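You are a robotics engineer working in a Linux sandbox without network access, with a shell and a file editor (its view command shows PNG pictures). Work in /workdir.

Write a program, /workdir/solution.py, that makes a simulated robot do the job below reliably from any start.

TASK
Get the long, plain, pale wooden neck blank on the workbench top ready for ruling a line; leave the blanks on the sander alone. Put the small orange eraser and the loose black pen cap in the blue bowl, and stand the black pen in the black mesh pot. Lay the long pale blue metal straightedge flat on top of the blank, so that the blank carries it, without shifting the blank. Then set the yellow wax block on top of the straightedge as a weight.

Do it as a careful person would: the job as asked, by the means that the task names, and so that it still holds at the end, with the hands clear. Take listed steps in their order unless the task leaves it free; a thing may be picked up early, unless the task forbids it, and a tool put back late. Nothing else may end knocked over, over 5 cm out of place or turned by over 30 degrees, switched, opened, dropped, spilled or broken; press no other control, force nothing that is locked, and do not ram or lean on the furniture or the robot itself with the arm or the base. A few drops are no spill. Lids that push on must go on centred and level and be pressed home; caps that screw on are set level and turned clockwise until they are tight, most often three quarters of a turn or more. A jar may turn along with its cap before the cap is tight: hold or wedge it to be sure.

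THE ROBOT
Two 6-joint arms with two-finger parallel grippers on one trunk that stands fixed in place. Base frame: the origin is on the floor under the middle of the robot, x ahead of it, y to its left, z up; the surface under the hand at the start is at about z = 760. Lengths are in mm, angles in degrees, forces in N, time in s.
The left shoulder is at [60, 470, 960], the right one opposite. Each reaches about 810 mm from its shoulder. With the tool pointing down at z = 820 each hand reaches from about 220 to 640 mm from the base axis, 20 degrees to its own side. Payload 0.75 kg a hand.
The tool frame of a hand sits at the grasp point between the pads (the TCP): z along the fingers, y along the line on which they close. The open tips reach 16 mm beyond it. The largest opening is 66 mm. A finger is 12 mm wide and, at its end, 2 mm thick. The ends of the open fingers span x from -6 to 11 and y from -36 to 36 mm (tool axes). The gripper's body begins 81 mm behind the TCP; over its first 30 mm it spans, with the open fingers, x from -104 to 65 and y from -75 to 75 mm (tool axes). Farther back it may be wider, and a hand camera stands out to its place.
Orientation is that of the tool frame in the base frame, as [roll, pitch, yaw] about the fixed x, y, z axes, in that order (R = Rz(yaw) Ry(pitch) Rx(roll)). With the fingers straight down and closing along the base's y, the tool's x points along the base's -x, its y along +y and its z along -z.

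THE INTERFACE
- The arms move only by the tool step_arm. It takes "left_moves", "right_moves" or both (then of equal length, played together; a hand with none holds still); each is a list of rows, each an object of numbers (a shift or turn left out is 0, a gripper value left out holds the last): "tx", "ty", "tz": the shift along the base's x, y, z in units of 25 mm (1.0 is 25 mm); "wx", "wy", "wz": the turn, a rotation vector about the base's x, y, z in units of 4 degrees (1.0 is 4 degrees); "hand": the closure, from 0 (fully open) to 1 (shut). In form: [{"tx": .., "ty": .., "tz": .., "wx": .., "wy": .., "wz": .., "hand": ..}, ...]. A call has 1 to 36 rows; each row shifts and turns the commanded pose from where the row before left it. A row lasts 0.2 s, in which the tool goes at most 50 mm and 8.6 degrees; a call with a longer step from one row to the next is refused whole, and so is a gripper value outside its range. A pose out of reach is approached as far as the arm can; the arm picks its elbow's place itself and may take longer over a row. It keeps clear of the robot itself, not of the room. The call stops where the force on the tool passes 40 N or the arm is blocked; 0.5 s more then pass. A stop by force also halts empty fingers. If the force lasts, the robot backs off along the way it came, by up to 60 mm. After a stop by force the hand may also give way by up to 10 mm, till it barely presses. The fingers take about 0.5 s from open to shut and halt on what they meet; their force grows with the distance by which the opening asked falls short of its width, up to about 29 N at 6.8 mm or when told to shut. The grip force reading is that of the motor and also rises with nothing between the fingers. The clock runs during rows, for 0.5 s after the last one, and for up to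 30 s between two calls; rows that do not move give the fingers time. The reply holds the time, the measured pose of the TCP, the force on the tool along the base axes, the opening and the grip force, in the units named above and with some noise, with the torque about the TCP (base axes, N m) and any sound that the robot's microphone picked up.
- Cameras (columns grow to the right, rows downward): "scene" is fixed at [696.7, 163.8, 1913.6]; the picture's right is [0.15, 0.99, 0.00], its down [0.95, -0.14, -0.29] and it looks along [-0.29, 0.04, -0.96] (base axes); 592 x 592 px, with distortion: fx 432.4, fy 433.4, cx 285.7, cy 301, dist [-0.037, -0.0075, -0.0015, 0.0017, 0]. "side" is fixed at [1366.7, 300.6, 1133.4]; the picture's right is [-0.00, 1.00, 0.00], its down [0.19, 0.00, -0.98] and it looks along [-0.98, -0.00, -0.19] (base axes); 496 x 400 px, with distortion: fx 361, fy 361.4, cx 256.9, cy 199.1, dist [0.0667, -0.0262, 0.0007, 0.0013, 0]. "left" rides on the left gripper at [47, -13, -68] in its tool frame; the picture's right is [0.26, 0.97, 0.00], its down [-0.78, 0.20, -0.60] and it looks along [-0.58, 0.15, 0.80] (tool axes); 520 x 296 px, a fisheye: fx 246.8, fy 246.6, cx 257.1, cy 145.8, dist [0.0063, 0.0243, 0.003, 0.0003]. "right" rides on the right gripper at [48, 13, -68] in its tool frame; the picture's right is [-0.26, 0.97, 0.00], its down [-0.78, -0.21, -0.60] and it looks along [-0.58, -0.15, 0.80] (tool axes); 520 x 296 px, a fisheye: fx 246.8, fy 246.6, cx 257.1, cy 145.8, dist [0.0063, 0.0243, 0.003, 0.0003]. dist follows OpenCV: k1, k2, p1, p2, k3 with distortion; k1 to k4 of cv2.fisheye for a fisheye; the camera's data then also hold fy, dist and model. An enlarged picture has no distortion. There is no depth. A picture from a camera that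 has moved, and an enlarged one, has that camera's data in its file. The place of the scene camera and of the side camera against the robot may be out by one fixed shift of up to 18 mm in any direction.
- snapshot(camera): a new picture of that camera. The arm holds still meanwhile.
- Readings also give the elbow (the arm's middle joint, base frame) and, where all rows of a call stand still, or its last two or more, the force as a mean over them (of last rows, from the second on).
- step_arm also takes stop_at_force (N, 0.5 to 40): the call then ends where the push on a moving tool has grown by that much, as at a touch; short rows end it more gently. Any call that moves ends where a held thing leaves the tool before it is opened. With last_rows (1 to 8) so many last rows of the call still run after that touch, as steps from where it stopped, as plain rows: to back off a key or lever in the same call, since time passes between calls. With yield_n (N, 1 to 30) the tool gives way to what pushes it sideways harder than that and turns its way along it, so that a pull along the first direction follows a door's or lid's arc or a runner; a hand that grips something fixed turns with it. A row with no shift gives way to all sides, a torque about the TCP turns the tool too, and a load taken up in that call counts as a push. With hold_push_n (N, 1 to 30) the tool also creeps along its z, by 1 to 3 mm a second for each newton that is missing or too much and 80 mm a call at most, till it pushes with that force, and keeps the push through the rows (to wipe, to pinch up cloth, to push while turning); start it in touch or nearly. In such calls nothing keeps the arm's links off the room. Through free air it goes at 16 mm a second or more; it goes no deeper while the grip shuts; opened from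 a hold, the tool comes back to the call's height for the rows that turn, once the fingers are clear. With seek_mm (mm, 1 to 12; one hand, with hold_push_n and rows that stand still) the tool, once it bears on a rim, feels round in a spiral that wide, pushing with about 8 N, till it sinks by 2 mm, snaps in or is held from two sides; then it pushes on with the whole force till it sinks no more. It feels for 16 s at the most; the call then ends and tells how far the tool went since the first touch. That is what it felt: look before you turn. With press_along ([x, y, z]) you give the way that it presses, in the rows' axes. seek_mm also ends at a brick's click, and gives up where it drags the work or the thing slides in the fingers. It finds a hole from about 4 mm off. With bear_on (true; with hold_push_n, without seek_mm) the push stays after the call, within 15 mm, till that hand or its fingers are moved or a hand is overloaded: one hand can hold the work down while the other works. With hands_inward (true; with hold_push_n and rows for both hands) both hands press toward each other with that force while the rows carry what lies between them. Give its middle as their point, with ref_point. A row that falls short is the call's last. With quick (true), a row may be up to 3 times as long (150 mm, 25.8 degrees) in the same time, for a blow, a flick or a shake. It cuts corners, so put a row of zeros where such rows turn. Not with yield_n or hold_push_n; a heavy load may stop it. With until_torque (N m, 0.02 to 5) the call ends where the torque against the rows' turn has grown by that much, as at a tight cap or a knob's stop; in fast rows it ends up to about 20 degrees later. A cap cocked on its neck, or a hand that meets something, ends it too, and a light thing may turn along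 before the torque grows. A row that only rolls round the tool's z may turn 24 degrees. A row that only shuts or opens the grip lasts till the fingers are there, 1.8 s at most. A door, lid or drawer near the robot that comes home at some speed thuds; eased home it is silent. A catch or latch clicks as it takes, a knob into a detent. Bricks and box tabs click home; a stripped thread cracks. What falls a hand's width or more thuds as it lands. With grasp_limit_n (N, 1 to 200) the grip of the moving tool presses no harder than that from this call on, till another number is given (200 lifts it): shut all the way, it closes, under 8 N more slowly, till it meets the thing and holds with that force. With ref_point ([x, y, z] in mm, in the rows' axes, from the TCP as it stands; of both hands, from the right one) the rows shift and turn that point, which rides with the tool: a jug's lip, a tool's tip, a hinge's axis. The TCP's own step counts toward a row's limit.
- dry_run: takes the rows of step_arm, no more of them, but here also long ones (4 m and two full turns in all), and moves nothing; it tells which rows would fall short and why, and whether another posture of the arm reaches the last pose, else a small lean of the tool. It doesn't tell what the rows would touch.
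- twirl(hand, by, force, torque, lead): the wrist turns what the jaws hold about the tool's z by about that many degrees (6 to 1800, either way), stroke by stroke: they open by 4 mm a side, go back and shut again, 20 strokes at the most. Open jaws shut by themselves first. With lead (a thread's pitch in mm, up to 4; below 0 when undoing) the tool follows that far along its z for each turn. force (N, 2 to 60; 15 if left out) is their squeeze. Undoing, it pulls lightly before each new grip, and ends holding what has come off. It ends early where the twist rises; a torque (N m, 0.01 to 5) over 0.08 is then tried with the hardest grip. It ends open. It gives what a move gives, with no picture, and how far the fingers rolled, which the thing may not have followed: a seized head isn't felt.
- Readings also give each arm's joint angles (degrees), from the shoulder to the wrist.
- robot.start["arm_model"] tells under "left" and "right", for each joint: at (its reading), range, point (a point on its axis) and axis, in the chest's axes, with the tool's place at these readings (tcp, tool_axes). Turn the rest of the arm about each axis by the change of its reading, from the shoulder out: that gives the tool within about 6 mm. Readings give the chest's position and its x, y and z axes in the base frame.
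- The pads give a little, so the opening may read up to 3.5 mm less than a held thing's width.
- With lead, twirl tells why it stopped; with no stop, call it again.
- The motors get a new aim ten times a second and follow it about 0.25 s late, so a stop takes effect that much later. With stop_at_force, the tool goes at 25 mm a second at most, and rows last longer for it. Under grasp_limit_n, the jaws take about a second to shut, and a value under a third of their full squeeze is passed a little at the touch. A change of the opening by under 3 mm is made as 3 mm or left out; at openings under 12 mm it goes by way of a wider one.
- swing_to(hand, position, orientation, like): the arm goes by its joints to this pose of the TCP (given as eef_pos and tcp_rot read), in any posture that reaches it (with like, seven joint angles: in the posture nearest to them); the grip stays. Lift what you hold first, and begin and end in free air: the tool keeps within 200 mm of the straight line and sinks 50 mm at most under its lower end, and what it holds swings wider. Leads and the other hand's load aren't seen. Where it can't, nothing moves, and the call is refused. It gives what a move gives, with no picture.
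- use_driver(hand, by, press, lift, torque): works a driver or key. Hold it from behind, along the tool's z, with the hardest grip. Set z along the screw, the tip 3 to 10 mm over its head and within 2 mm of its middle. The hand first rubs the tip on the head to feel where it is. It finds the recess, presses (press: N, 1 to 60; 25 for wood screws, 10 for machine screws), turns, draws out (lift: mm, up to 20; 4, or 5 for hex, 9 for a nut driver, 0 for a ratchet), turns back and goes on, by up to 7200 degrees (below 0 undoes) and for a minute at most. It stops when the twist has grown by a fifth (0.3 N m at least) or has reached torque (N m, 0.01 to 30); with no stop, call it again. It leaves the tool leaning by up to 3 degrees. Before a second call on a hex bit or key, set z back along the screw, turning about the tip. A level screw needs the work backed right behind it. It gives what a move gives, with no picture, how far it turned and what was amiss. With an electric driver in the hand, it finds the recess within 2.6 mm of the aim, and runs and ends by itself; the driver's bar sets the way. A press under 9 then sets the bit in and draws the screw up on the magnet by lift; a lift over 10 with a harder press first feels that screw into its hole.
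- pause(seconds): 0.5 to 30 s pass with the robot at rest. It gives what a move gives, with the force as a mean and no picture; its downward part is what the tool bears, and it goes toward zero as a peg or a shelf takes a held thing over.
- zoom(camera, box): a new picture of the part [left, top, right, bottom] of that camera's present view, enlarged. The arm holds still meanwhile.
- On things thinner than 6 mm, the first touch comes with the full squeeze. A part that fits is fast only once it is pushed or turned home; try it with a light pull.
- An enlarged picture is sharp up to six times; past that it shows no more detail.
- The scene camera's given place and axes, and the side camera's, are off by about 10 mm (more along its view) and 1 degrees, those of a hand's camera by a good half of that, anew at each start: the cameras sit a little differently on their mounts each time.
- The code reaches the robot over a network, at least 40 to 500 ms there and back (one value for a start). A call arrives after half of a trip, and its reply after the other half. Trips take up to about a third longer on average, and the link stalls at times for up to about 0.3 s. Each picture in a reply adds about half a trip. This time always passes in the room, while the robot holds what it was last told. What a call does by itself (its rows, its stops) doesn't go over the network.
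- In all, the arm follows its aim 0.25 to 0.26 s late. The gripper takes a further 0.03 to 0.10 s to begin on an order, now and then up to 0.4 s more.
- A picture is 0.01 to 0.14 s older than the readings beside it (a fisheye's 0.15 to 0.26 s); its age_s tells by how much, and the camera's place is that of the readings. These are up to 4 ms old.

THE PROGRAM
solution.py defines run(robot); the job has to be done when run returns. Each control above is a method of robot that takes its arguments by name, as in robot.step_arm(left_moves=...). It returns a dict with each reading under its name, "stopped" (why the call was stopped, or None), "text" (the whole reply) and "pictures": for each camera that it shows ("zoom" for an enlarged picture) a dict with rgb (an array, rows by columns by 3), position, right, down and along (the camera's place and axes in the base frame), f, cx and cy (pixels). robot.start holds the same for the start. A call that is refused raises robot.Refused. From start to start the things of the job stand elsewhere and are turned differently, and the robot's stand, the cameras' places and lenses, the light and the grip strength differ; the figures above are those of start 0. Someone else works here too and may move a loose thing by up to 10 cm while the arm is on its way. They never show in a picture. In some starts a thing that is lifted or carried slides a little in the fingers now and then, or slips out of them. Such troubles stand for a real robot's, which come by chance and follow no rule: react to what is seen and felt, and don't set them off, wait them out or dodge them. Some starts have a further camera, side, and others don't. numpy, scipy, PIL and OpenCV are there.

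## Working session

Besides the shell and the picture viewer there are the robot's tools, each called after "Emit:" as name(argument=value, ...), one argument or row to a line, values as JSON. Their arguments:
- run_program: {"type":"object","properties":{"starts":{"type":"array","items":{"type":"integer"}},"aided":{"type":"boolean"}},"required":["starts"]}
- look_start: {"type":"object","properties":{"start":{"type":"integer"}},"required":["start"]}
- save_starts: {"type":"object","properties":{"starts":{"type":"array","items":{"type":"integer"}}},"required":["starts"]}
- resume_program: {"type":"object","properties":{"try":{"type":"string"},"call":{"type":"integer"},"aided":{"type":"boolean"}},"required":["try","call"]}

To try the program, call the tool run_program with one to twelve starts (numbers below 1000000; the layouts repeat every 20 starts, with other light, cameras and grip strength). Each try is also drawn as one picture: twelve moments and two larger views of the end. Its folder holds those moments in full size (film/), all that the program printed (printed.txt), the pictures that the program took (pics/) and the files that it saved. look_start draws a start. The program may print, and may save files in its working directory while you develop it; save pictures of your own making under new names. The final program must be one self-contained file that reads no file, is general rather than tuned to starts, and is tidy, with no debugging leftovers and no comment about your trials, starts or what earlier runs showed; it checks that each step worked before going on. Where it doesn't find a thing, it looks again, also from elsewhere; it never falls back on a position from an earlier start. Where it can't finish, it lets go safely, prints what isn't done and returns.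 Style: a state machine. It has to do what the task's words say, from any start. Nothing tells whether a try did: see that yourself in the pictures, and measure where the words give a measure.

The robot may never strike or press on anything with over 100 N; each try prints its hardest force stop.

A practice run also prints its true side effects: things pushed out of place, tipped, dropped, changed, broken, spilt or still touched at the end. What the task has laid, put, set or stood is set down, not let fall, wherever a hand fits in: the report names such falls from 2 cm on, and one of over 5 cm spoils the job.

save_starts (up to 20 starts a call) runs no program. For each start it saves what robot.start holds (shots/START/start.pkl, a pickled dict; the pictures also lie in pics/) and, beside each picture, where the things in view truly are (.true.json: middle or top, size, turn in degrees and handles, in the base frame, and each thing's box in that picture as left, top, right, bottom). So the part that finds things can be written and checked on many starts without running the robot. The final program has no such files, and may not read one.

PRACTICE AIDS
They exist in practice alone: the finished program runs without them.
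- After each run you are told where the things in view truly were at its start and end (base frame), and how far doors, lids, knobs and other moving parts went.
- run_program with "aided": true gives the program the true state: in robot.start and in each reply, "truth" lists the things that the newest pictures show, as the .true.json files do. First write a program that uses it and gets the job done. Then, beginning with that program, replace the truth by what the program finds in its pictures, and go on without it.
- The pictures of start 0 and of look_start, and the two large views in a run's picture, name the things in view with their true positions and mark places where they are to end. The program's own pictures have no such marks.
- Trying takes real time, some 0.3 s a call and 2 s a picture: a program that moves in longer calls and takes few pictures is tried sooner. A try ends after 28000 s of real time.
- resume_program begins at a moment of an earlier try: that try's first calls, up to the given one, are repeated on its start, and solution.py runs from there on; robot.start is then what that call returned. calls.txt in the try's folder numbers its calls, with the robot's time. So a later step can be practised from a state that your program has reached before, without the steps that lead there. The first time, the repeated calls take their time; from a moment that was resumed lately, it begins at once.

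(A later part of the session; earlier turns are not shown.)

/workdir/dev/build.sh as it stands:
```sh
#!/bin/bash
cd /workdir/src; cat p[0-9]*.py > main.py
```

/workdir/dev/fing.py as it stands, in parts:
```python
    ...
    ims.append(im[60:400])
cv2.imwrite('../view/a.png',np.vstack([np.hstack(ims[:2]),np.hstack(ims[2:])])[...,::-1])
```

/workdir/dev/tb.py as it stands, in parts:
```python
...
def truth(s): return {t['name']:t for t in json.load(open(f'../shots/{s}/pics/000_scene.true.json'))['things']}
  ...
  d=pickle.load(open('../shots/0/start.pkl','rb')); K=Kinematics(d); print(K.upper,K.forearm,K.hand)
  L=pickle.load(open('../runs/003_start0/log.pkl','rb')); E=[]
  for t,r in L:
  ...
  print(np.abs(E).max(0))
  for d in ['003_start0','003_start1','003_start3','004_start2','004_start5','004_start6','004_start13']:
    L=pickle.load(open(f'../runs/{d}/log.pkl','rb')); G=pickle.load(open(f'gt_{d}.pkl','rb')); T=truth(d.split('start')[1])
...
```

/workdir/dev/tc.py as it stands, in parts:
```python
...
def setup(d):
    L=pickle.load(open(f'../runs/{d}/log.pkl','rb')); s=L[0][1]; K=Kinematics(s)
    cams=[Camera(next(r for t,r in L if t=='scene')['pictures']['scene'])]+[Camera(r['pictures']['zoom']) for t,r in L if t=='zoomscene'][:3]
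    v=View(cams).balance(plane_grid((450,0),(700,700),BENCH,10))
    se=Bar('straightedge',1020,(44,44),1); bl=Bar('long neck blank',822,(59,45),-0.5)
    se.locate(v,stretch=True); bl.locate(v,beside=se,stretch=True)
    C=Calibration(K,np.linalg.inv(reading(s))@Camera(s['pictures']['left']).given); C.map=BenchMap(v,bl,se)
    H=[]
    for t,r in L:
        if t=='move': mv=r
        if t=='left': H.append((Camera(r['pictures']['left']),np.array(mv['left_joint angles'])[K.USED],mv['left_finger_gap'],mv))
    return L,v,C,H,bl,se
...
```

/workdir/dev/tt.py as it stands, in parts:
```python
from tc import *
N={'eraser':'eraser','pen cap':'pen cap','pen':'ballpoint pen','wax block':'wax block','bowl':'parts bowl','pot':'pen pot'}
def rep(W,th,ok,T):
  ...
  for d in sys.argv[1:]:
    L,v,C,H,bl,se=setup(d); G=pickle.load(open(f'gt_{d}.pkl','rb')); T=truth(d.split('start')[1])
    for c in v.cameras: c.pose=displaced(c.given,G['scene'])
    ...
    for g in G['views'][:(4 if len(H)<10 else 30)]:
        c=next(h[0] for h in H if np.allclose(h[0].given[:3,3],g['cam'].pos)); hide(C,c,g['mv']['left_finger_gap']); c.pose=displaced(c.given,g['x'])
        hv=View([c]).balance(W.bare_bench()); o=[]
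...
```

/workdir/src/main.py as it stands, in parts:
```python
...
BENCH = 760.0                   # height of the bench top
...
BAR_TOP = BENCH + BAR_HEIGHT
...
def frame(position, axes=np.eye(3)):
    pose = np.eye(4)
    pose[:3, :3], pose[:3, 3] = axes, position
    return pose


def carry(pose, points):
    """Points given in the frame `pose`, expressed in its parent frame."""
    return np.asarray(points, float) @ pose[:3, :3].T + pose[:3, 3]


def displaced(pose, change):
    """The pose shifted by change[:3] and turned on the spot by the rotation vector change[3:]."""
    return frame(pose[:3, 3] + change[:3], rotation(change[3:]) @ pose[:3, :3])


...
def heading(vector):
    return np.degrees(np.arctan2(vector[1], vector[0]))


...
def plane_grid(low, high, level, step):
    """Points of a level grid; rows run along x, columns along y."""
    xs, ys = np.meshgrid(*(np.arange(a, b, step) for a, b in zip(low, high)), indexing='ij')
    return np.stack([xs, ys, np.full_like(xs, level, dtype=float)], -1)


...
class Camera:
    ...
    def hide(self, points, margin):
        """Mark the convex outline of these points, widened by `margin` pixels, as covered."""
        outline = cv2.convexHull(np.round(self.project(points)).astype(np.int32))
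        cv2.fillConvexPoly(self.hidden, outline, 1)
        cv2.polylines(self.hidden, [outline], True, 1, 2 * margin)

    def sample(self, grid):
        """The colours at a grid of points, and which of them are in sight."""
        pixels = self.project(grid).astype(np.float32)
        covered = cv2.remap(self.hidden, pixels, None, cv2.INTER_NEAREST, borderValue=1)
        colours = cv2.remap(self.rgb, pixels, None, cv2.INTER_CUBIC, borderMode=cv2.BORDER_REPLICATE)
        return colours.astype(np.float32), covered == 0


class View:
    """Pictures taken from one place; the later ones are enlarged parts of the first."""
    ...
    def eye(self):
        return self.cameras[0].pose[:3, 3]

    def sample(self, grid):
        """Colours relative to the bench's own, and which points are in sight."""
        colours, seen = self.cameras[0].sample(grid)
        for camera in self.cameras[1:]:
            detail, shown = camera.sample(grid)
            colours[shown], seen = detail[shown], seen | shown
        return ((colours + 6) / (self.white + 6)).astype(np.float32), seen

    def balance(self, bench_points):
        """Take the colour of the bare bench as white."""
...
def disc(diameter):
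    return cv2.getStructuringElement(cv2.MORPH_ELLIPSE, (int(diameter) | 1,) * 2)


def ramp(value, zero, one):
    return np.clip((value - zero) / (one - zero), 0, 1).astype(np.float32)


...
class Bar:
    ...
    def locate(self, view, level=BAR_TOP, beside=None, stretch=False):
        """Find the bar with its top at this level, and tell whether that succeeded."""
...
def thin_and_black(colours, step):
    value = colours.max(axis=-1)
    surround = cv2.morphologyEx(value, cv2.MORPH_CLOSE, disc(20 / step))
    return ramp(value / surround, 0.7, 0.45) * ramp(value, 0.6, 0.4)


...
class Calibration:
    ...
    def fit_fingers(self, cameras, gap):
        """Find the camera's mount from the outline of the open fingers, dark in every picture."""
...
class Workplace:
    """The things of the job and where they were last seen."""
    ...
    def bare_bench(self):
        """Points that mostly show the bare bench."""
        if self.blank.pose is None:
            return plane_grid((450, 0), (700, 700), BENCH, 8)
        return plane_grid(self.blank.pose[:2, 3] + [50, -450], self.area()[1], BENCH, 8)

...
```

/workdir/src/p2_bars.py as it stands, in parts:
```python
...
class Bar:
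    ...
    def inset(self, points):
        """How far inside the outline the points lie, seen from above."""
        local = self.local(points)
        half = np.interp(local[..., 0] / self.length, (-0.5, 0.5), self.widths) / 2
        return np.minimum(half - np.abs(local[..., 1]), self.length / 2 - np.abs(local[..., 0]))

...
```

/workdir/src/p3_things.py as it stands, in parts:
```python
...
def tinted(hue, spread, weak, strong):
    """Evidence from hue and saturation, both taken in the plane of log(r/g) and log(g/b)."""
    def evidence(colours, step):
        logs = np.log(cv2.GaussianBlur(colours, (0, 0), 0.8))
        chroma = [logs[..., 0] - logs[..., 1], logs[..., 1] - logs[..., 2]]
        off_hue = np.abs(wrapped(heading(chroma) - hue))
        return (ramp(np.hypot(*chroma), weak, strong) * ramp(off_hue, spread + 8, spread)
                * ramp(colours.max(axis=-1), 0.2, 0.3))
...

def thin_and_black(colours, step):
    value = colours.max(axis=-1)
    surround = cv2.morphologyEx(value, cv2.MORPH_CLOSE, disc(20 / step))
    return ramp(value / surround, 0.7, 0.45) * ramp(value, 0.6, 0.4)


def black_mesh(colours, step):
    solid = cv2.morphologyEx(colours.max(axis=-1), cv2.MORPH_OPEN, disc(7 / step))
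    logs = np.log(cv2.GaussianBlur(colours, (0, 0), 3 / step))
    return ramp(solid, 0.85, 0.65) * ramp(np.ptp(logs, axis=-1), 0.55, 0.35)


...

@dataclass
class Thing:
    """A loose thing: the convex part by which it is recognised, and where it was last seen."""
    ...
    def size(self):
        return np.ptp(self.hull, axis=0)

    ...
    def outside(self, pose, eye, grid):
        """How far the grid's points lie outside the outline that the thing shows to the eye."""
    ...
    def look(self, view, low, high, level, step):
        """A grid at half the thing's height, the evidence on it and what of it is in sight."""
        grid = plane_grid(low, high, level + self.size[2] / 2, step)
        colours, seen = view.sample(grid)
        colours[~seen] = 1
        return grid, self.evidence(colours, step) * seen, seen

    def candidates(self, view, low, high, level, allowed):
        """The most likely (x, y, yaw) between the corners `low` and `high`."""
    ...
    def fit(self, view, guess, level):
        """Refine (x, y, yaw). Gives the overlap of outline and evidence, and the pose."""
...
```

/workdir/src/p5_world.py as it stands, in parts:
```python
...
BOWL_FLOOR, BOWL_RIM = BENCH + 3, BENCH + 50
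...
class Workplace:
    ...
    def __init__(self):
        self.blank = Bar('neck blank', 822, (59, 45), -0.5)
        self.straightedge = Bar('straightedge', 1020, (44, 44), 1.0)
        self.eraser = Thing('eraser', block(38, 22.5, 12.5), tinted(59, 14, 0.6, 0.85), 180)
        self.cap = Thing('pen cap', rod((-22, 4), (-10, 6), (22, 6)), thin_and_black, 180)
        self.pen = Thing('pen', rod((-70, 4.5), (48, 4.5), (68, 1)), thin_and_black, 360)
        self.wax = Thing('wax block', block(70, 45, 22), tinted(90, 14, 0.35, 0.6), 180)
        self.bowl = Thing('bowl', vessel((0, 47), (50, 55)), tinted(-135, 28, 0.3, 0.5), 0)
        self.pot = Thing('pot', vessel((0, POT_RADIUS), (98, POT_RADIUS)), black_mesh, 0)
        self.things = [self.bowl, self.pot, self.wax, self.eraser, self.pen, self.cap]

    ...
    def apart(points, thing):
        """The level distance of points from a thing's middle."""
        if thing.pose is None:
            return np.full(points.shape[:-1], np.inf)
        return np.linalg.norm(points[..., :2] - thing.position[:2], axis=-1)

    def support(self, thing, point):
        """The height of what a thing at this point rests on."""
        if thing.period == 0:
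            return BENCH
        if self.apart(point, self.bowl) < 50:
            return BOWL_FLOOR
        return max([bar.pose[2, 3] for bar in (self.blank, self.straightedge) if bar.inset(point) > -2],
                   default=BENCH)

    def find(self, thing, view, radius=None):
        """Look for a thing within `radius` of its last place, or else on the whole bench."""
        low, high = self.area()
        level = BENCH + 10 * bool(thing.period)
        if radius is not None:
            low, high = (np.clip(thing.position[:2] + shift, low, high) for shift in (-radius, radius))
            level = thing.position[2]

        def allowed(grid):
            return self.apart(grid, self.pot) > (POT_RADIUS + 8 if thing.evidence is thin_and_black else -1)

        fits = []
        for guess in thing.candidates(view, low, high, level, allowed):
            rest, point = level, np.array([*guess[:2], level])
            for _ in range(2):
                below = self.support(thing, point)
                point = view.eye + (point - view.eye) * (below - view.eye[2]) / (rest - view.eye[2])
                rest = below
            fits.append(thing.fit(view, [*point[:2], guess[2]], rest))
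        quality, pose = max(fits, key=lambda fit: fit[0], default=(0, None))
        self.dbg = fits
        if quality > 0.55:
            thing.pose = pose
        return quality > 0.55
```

```bash
cd /workdir/dev; cat > tv.py <<'E'
from tt import *
rows=[]
for d in ['003_start0','003_start1','003_start3','004_start2','004_start5','004_start6','004_start13']:
    L,v,C,H,bl,se=setup(d); G=pickle.load(open(f'gt_{d}.pkl','rb')); T=truth(d.split('start')[1])
    for c in v.cameras: c.pose=displaced(c.given,G['scene'])
    W=Workplace(); W.straightedge.locate(v); W.blank.locate(v,beside=W.straightedge); v.balance(W.bare_bench())
    C.fit_fingers([h[0] for h in H[:4]],H[0][2]); views=[v]
    b=np.array(T['long neck blank']['centre']); best=[]
    for g in G['views']:
        c=next(h[0] for h in H if np.allclose(h[0].given[:3,3],g['cam'].pos)); hide(C,c,g['mv']['left_finger_gap']); c.pose=displaced(c.given,g['x'])
        views.append(View([c]).balance(W.bare_bench()))
    o=[]
    for n,z in (('eraser',794),('wax block',782),('parts bowl',763)):
        p=np.array([*T[n]['centre'][:2],z])+([-10,0,0] if n=='eraser' else 0); S=[]
        for vv in views:
            col,seen=vv.sample(plane_grid(p[:2]-6,p[:2]+6,z,1.))
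            if seen.all() and np.linalg.norm(p[:2]-vv.eye[:2])<1.2*(vv.eye[2]-780):
                l=np.log(np.median(col.reshape(-1,3),0)); S.append((heading([l[0]-l[1],l[1]-l[2]]),np.hypot(l[0]-l[1],l[1]-l[2])))
        o+=[n,np.round(S[0],2),np.round(np.min(S,0),2),np.round(np.max(S,0),2)]
    print(d,*o)
    pc=np.array(T['pen cap']['centre']); hv=min(views[1:],key=lambda vv:np.linalg.norm(vv.eye-pc)+1e3*(1-vv.sample(plane_grid(pc[:2]-30,pc[:2]+30,787,3.))[1].mean()))
    if d in('003_start0','003_start3','004_start2','004_start13'):
      for vv in (v,hv):
        col,seen=vv.sample(plane_grid(b[:2]+[-70,-420],b[:2]+[40,-80],787,0.6)); col[~seen]=1
        rows.append(np.hstack([np.clip(col*170,0,255),np.repeat(thin_and_black(col,0.6)[...,None],3,-1)*255]))
cv2.imwrite('../view/a.png',np.vstack(rows)[...,::-1])
E
python3 tv.py
```

```text
003_start0 eraser [47.31  0.72] [46.86  0.65] [56.4  0.9] wax block [79.96  0.62] [77.66  0.57] [82.    0.62] parts bowl [-133.3     0.56] [-136.63    0.38] [-131.44    0.62]
003_start1 eraser [55.95  0.97] [47.71  0.68] [55.95  0.97] wax block [80.82  0.66] [-176.37    0.02] [172.78   0.66] parts bowl [-135.54    0.62] [-136.62    0.43] [-130.41    0.66]
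003_start3 eraser [51.04  0.77] [47.21  0.66] [57.27  0.9 ] wax block [80.51  0.61] [78.33  0.54] [82.45  0.62] parts bowl [-131.4     0.53] [-131.71    0.34] [-129.68    0.53]
004_start2 eraser [55.51  0.9 ] [55.51  0.9 ] [55.51  0.9 ] wax block [81.09  0.63] [81.09  0.47] [81.6   0.63] parts bowl [-135.54    0.58] [-135.54    0.43] [-133.73    0.58]
004_start5 eraser [54.05  0.87] [54.05  0.87] [54.05  0.87] wax block [81.39  0.66] [80.62  0.51] [81.39  0.66] parts bowl [-134.37    0.62] [-134.37    0.47] [-132.1     0.62]
004_start6 eraser [52.93  0.87] [52.93  0.87] [52.93  0.87] wax block [80.33  0.66] [78.03  0.55] [80.43  0.66] parts bowl [-133.33    0.58] [-133.33    0.41] [-128.74    0.58]
004_start13 eraser [49.95  0.75] [49.95  0.75] [57.36  0.82] wax block [81.52  0.65] [77.64  0.54] [81.67  0.65] parts bowl [-133.96    0.58] [-133.96    0.4 ] [-132.46    0.58][ WARN:0@18.183] global loadsave.cpp:1063 imwrite_ Unsupported depth image for selected encoder is fallbacked to CV_8U.
```

View /workdir/view/a.png

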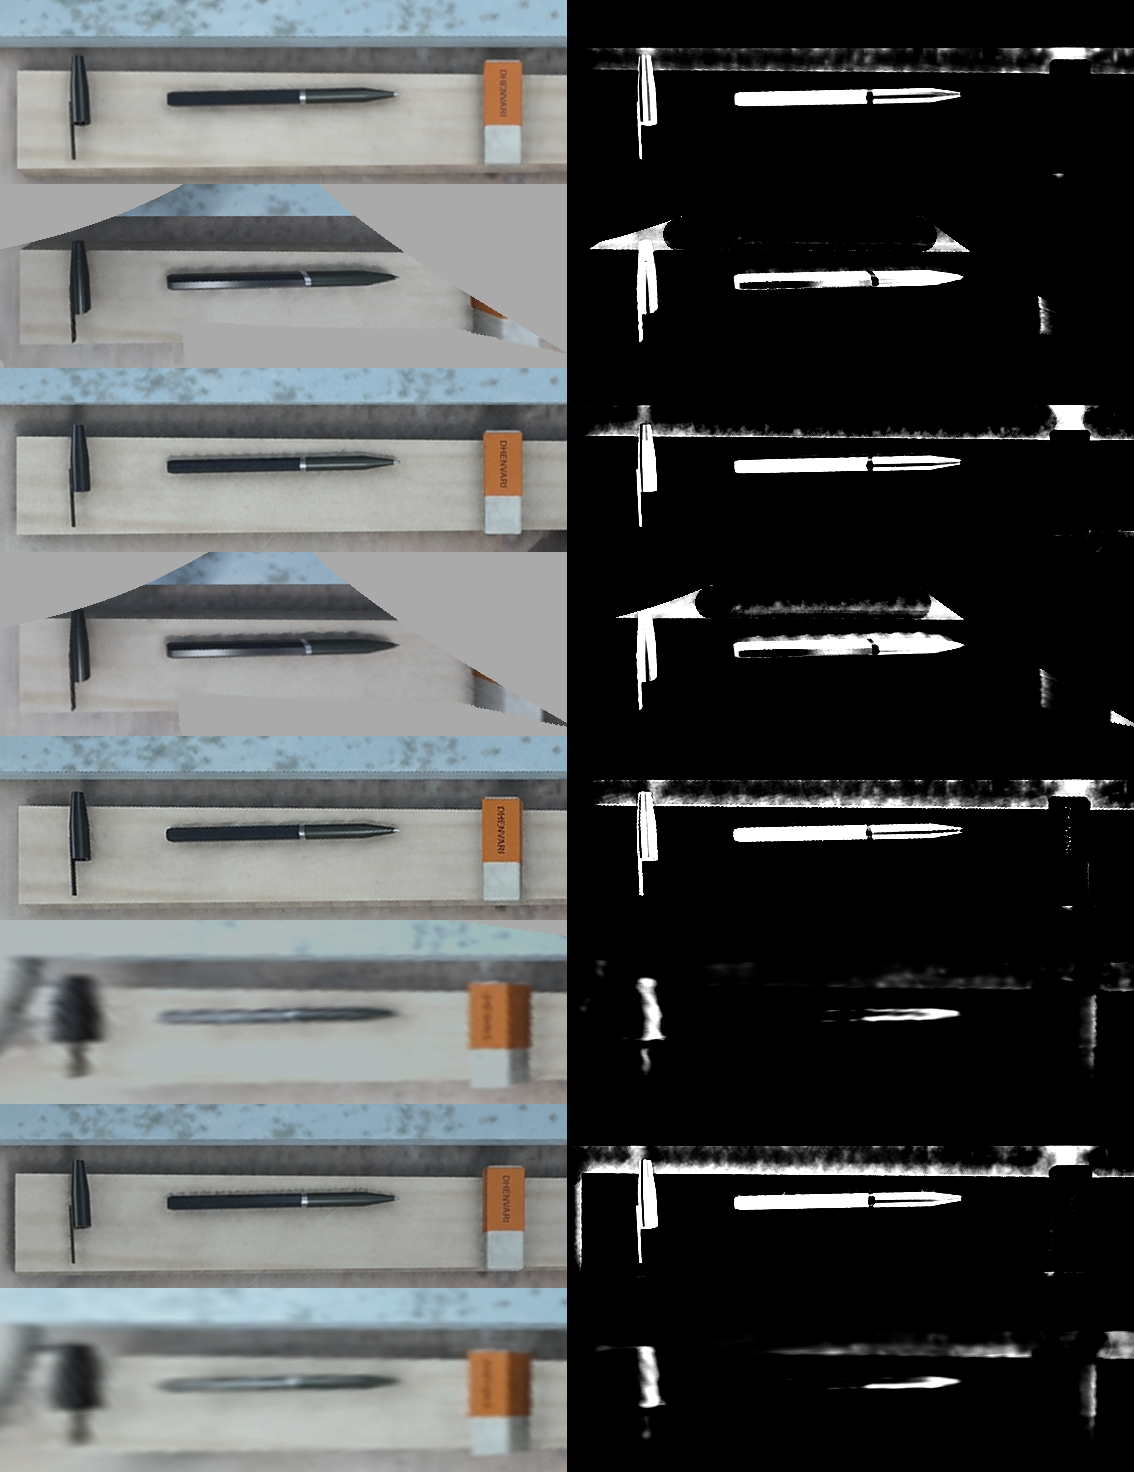

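```bash
cd /workdir/src; python3 - <<'E'
s=open('p3_things.py').read()
a=s.index("def thin_and_black"); b=s.index("def black_mesh")
s=s[:a]+'''def thin_and_black(colours, step):
    """Darker than its surroundings, and neither wide nor as long as the gap between the bars."""
    value = cv2.morphologyEx(colours.max(axis=-1), cv2.MORPH_OPEN, disc(5 / step))
    surround = np.minimum(*(cv2.morphologyEx(value, cv2.MORPH_CLOSE, shape)
                            for shape in (disc(24 / step), np.ones((1, int(170 / step) | 1)))))
    return ramp(value / surround, 0.7, 0.45) * ramp(value, 0.65, 0.45)


'''+s[b:]
s=s.replace('''        colours[~seen] = 1
        return grid, self.evidence(colours, step) * seen, seen''','''        if seen.any():
            colours = colours[tuple(distance_transform_edt(~seen, return_distances=False, return_indices=True))]
        return grid, self.evidence(colours, step) * seen, seen''')
open('p3_things.py','w').write(s)
s=open('p5_world.py').read()
s=s.replace("tinted(59, 14, 0.6, 0.85)","tinted(51, 10, 0.35, 0.55)").replace("tinted(90, 14, 0.35, 0.6)","tinted(84, 12, 0.22, 0.38)").replace("tinted(-135, 28, 0.3, 0.5)","tinted(-135, 25, 0.2, 0.33)").replace("(22, 6)), thin_and_black, 180","(22, 6)), thin_and_black, 360")
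open('p5_world.py','w').write(s)
E
../dev/build.sh; cd ../dev; python3 tt.py 003_start0 003_start3 004_start2 004_start5 004_start6 004_start13
```

```text
003_start0 bowl 0.97/0.66 (-1.0,0.3) | pot 0.86/0.78 (0.2,0.3) | wax bl 0.93/0.00 (-0.0,-0.7) 74 | eraser 0.83/0.00 (-18.9,1.4) 180 | pen 0.87/0.16 (-0.2,0.1) 91 | pen ca 0.72/0.28 (-8.9,-0.1) 1 2.8
     bowl 0.96/0.00 (-0.4,-1.2) v0.6 | pot 0.87/0.00 (-0.7,0.7) v0.8 | wax bl 0.87/0.00 (-1.4,-1.4) 75 v1.0
     wax bl 0.86/0.00 (-1.4,-1.4) 77 v1.0
     eraser 0.85/0.00 (-4.1,2.2) -1 v1.0 | pen 0.85/0.19 (-0.8,2.3) 91 v1.0
     bowl 0.94/0.00 (1.3,-0.0) v0.6
     wax bl 0.90/0.00 (-1.5,-0.2) 76 v1.0
     bowl 0.97/0.00 (-0.7,0.2) v1.0 | wax bl 0.88/0.00 (-1.3,-2.1) 73 v1.0
     bowl 0.96/0.00 (0.3,-0.4) v1.0 | pen ca 0.69/0.59 (-10.7,-20.0) 2 v1.0
     pen 0.76/0.60 (-1.3,0.3) 91 v1.0 | pen ca 0.76/0.00 (-7.7,-0.3) -0 v1.0
     pen 0.77/0.32 (-1.8,-0.2) 90 v0.9
     pen 0.81/0.19 (-0.6,3.3) 91 v0.7
     bowl 0.94/0.00 (9.1,0.6) v0.6 | pen 0.79/0.18 (-0.6,1.8) 91 v1.0 | pen ca 0.63/0.23 (-8.8,1.6) -1 v1.0
     wax bl 0.86/0.00 (-1.7,-1.1) 76 v1.0
     eraser 0.88/0.00 (-11.7,11.2) 180 v1.0 | pen 0.87/0.00 (-0.5,-2.2) 91 v0.7
     wax bl 0.86/0.00 (-1.4,-1.4) 76 v1.0
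003_start3 bowl 0.96/0.00 (-1.5,-0.2) | pot 0.90/0.39 (-1.6,0.3) | wax bl 0.93/0.00 (0.7,0.8) 66 | eraser 0.91/0.00 (-11.1,1.7) 0 | pen 0.85/0.38 (-0.7,0.1) 91 | pen ca 0.67/0.32 (-7.6,-0.6) 0 2.7
     bowl 0.96/0.00 (-0.7,0.1) v1.0 | pot 0.86/0.00 (-1.2,1.8) v0.6 | wax bl 0.90/0.00 (1.2,2.8) 65 v1.0
     bowl 0.94/0.00 (-1.4,1.2) v0.8
     bowl 0.95/0.00 (7.6,-2.5) v0.9 | eraser 0.80/0.00 (-4.3,1.2) 0 v1.0 | pen 0.79/0.13 (-0.8,-6.7) -88 v0.9
     wax bl 0.88/0.00 (1.7,2.3) 60 v1.0 | eraser 0.91/0.00 (-10.4,-0.3) 1 v0.8
     wax bl 0.88/0.00 (-1.1,1.7) 65 v1.0
     wax bl 0.90/0.00 (-1.4,0.8) 65 v1.0
     wax bl 0.89/0.00 (0.5,2.1) 64 v1.0
     wax bl 0.89/0.00 (0.6,1.0) 62 v0.9
     wax bl 0.91/0.00 (0.4,3.6) 67 v0.6
     wax bl 0.92/0.00 (0.2,0.5) 65 v1.0
     pot 0.83/0.00 (-2.7,1.7) v1.0 | pen ca 0.58/0.40 (-7.6,1.8) 178 v1.0
     pen 0.71/0.66 (-3.1,0.8) 90 v1.0 | pen ca 0.75/0.33 (-11.6,-0.7) 2 v0.9
     pen 0.75/0.01 (-2.8,-0.2) 90 v0.7
     pen 0.80/0.18 (-0.6,3.3) 91 v0.7
     pen 0.79/0.17 (-0.6,1.8) 91 v1.0 | pen ca 0.60/0.16 (-9.6,1.8) 176 v1.0
     bowl 0.94/0.00 (-1.4,1.2) v0.8
     eraser 0.90/0.00 (-11.4,11.7) 179 v1.0 | pen 0.86/0.00 (-0.8,-1.7) 91 v0.7
     bowl 0.94/0.00 (-1.4,1.2) v0.8
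004_start2 bowl 0.96/0.00 (-1.0,0.3) | pot 0.88/0.78 (-1.1,0.8) | wax bl 0.94/0.00 (-0.1,-0.3) 134 | eraser 0.87/0.00 (-15.4,-3.4) 0 | pen 0.84/0.15 (-0.6,0.5) 91 | pen ca 0.73/0.24 (-8.2,-0.1) 1 2.8
     pot 0.85/0.58 (-0.7,1.7) v0.5 | wax bl 0.88/0.00 (1.6,-1.0) 136 v1.0
     eraser 0.91/0.82 (-10.2,-27.9) 180 v1.0
     bowl 0.93/0.00 (7.6,-0.8) v0.8 | pot 0.79/0.00 (-3.7,1.2) v0.9 | wax bl 0.88/0.00 (0.5,0.8) 131 v0.6
004_start5 bowl 0.97/0.00 (-0.2,-0.3) | pot 0.91/0.78 (1.4,0.7) | wax bl 0.94/0.00 (-0.2,0.4) 56 | eraser 0.86/0.00 (-17.4,0.6) -179 | pen 0.87/0.17 (-0.3,0.2) 91 | pen ca 0.75/0.29 (-10.0,-0.5) 1 2.8
     wax bl 0.88/0.00 (-1.6,-0.7) 56 v1.0
     eraser 0.79/0.00 (-10.9,2.2) -2 v1.0
     bowl 0.96/0.00 (-0.7,1.2) v0.8 | wax bl 0.90/0.00 (-2.4,-2.1) 55 v0.9
004_start6 bowl 0.97/0.00 (-0.2,0.0) | pot 0.91/0.78 (-0.1,0.2) | wax bl 0.93/0.00 (-0.0,-0.1) 62 | eraser 0.86/0.00 (-17.0,1.3) 2 | pen 0.87/0.22 (-0.4,0.5) 91 | pen ca 0.70/0.22 (-8.4,-0.1) 1 2.7
     wax bl 0.90/0.00 (-1.5,-1.5) 61 v1.0
     eraser 0.72/0.00 (-10.6,2.7) -2 v1.0
     bowl 0.96/0.00 (-1.4,0.3) v0.8
004_start13 bowl 0.95/0.77 (-0.2,0.0) | pot 0.88/0.68 (0.9,-0.3) | wax bl 0.92/0.00 (-0.2,-0.2) 12 | eraser 0.87/0.00 (-14.6,6.5) 180 | pen 0.87/0.26 (-0.5,0.4) 91 | pen ca 0.73/0.26 (-8.8,-0.5) 1 2.8
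     pot 0.74/0.00 (-1.4,2.6) v0.7 | wax bl 0.90/0.72 (1.5,1.7) 13 v0.8 | pen 0.63/0.58 (-21.1,-147.1) -6 v1.0
     wax bl 0.90/0.00 (-2.8,0.2) 10 v1.0 | eraser 0.91/0.80 (-10.7,-28.5) 180 v1.0
     wax bl 0.89/0.00 (1.8,0.5) 13 v0.6
     bowl 0.94/0.00 (-1.4,-0.0) v1.0 | pot 0.91/0.65 (-1.9,2.7) v0.6
```

```bash
cd /workdir/src; python3 - <<'E'
s=open('p5_world.py').read()
a=s.index("        fits = []\n"); b=s.index("        quality, pose = max(")
s=s[:a]+'''        fits = []
        for guess in thing.candidates(view, low, high, level, allowed):
            quality, pose = thing.fit(view, guess, level)
            rest = self.resting_place(thing, view.eye, pose[:3, 3])
            if rest[2] != level:
                quality, pose = thing.fit(view, [*rest[:2], heading(pose[:, 0])], rest[2])
            fits.append((quality, pose))
'''+s[b:]
a=s.index("    def support("); b=s.index("    def find(")
s=s[:a]+'''    def resting_place(self, thing, eye, point):
        """Where a thing that was seen at this point truly lies: on a bar, in the bowl or on the bench."""
        def at_level(level):
            sight = point + thing.size[2] / 2 * Z - eye
            return eye + sight * (level + thing.size[2] / 2 - eye[2]) / sight[2] - thing.size[2] / 2 * Z

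        if thing not in (self.bowl, self.pot):
            for bar in (self.straightedge, self.blank):
                if bar.inset(at_level(bar.pose[2, 3])) > -1:
                    return at_level(bar.pose[2, 3])
            if self.apart(at_level(BOWL_FLOOR), self.bowl) < 50:
                return at_level(BOWL_FLOOR)
        return at_level(BENCH)

'''+s[b:]
s=s.replace("if rest[2] != level:","if abs(rest[2] - level) > 0.5:").replace("level = BENCH + 10 * bool(thing.period)","level = BENCH if thing in (self.bowl, self.pot) else BAR_TOP")
open('p5_world.py','w').write(s)
s=open('p3_things.py').read()
s=s.replace("@dataclass\nclass Thing","@dataclass(eq=False)\nclass Thing").replace("np.ptp(logs, axis=-1), 0.55, 0.35)","np.ptp(logs, axis=-1), 0.38, 0.24)")
open('p3_things.py','w').write(s)
s=open('p2_bars.py').read()
s=s.replace("@dataclass\nclass Bar","@dataclass(eq=False)\nclass Bar")
open('p2_bars.py','w').write(s)
E
../dev/build.sh; cd ../dev; cat > tv.py <<'E'
from tt import *
rows=[]
for d,ids in [('003_start0',(0,16,17,18)),('004_start2',(0,3,3,3)),('003_start3',(2,3,15,16))]:
    L,v,C,H,bl,se=setup(d); G=pickle.load(open(f'gt_{d}.pkl','rb')); T=truth(d.split('start')[1])
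    for c in v.cameras: c.pose=displaced(c.given,G['scene'])
    W=Workplace(); W.straightedge.locate(v); W.blank.locate(v,beside=W.straightedge); v.balance(W.bare_bench())
    C.fit_fingers([h[0] for h in H[:4]],H[0][2]); views=[]
    for g in G['views']:
        c=next(h[0] for h in H if np.allclose(h[0].given[:3,3],g['cam'].pos)); hide(C,c,g['mv']['left_finger_gap']); c.pose=displaced(c.given,g['x'])
        views.append(View([c]).balance(W.bare_bench()))
    for th,n in ((W.bowl,'parts bowl'),(W.pot,'pen pot')):
        P=frame([*T[n]['centre'][:2],BENCH]); o=[]
        best=sorted(views,key=lambda vv:-vv.sample(carry(P,th.hull)[None])[1].mean()+np.linalg.norm(vv.eye[:2]-P[:2,3])/1000)[:3]
        for vv in [v]+best:
            grid,e,seen=th.look(vv,P[:2,3]-95,P[:2,3]+95,BENCH,1.); col=np.clip(vv.sample(grid)[0]*170,0,255); col[~seen]*=.5
            out=np.abs(th.outside(P,vv.eye,grid))<.5; e=np.repeat(e[...,None],3,-1)*200; e[out]=col[out]=(255,0,0); o+=[col,e]
        rows.append(np.hstack(o))
cv2.imwrite('../view/a.png',np.vstack(rows[:4])[...,::-1].astype(np.uint8))
E
python3 tv.py
```

```text
(no output)
```

View /workdir/view/a.png

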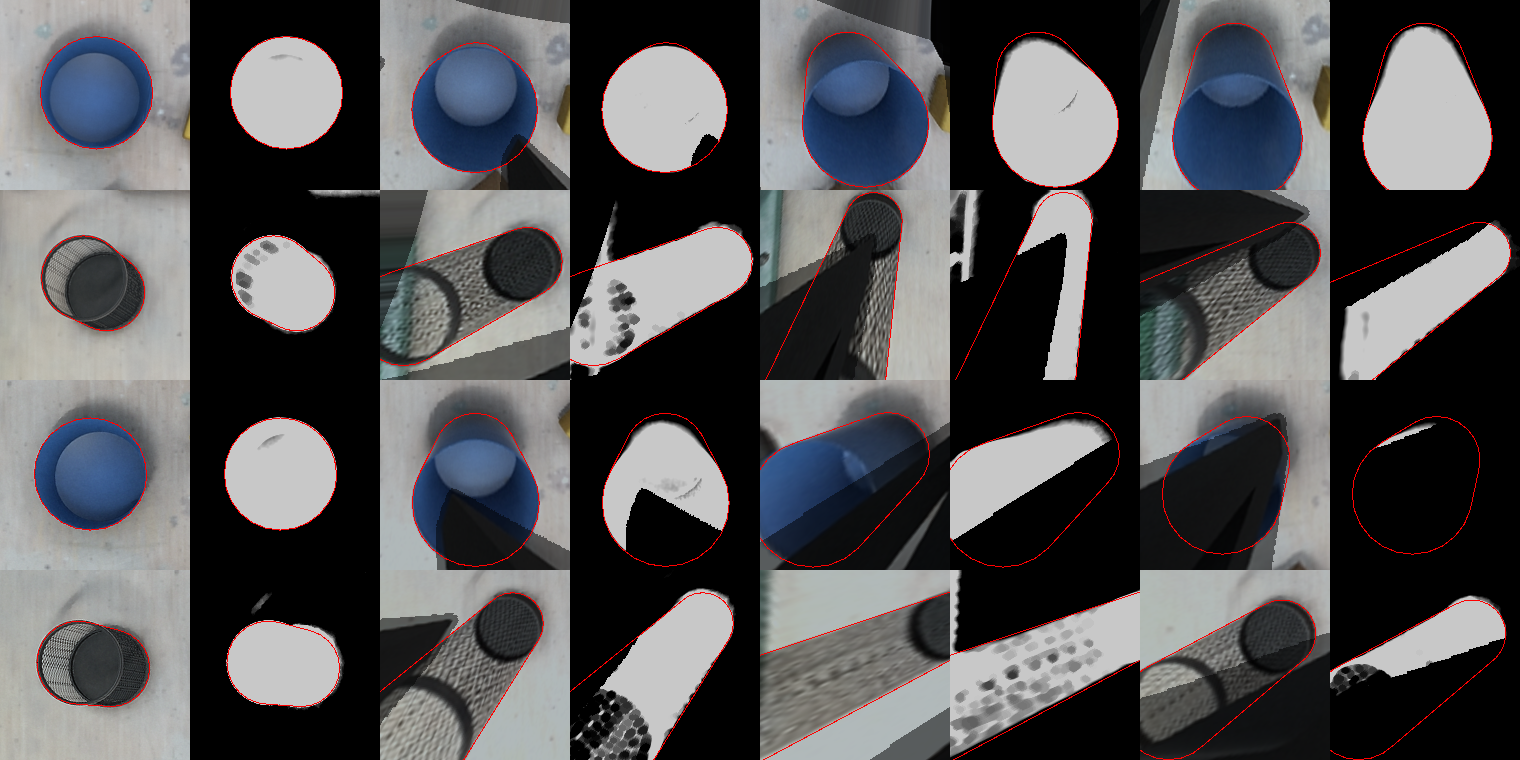

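```bash
cd /workdir/dev; python3 - <<'E'
import pickle,numpy as np,os
S=set()
for s in range(20):
    d=pickle.load(open(f'../shots/{s}/start.pkl','rb')); print(s,np.round(d['left_eef_pos']).astype(int),np.round(d['right_eef_pos']).astype(int),d['chest position'],end=' | ' if s%2==0 else '\n')
E
cat > tv.py <<'E'
from tt import *
for d in ['003_start0','003_start1','003_start3','004_start2','004_start5','004_start6','004_start13']:
    L,v,C,H,bl,se=setup(d); G=pickle.load(open(f'gt_{d}.pkl','rb')); T=truth(d.split('start')[1])
    for c in v.cameras: c.pose=displaced(c.given,G['scene'])
    W=Workplace(); W.straightedge.locate(v); W.blank.locate(v,beside=W.straightedge); v.balance(W.bare_bench())
    p=np.array(T['eraser']['centre'][:2]); f=lambda o: np.median(np.log(v.sample(plane_grid(p+o-6,p+o+6,794,1.))[0]).reshape(-1,3),0)
    print(d,'white',f(np.array([20,0])),'other end',f(np.array([-40,0])),'blank',f(np.array([5,50])),'bench',f(np.array([70,100])))
E
python3 tv.py
```

```text
0 [ 349  367 1066] [ 290  -16 1043] [-0.0, -0.0, 959.9] | 1 [ 310  354 1095] [ 290   -1 1042] [0.1, 0.1, 960.0]
2 [ 299  352 1088] [ 396 -470 1037] [-0.2, -0.0, 959.9] | 3 [ 306  329 1144] [ 396 -470 1037] [-0.0, -0.0, 959.9]
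4 [ 314  383 1074] [ 396 -470 1037] [0.0, -0.2, 960.0] | 5 [ 391  387 1083] [ 290  -10 1043] [-0.0, -0.2, 959.9]
6 [ 386  443 1076] [ 396 -469 1037] [-0.3, -0.0, 960.1] | 7 [ 350  326 1128] [ 290   -1 1042] [-0.0, 0.1, 960.0]
8 [ 337  348 1155] [ 288    9 1045] [-0.0, 0.1, 960.0] | 9 [ 283  309 1157] [ 396 -471 1037] [-0.0, -0.1, 959.9]
10 [ 266  366 1174] [ 396 -471 1037] [0.0, 0.1, 960.1] | 11 [ 349  348 1086] [ 396 -471 1037] [-0.0, 0.1, 959.9]
12 [ 347  462 1089] [ 396 -471 1036] [0.1, 0.0, 960.0] | 13 [ 275  347 1166] [ 396 -469 1036] [-0.0, 0.0, 960.0]
14 [ 309  337 1107] [ 396 -469 1037] [-0.1, 0.1, 960.0] | 15 [ 331  386 1115] [ 290   -7 1042] [0.0, -0.2, 960.1]
16 [ 390  402 1111] [ 396 -469 1036] [-0.0, -0.0, 960.1] | 17 [ 340  435 1140] [ 396 -471 1037] [0.1, 0.0, 960.0]
18 [ 329  322 1096] [ 396 -469 1036] [0.2, 0.0, 959.9] | 19 [ 361  452 1072] [ 396 -469 1037] [-0.1, -0.1, 959.9]
003_start0 white [0.09 0.16 0.16] other end [-0.37 -0.23 -0.17] blank [0.09 0.09 0.06] bench [ 0.03 -0.02 -0.06]
003_start1 white [0.05 0.12 0.11] other end [-0.48 -0.33 -0.26] blank [ 0.03  0.03 -0.02] bench [-0.01 -0.06 -0.14]
003_start3 white [0.04 0.11 0.13] other end [-1.06 -1.02 -1.01] blank [ 0.02  0.03 -0.01] bench [-1.29 -0.75 -0.38]
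004_start2 white [0.01 0.09 0.09] other end [-0.68 -0.61 -0.58] blank [ 0.    0.01 -0.03] bench [-0.06 -0.1  -0.15]
004_start5 white [0.04 0.12 0.13] other end [-0.41 -0.29 -0.21] blank [ 0.03  0.03 -0.01] bench [-0.04 -0.09 -0.13]
004_start6 white [0.02 0.09 0.09] other end [-0.43 -0.29 -0.24] blank [ 0.02  0.02 -0.03] bench [-0.03 -0.09 -0.15]
004_start13 white [-0.07  0.01  0.03] other end [-0.96 -0.9  -0.87] blank [-0.08 -0.07 -0.1 ] bench [-0.12 -0.15 -0.17]
```

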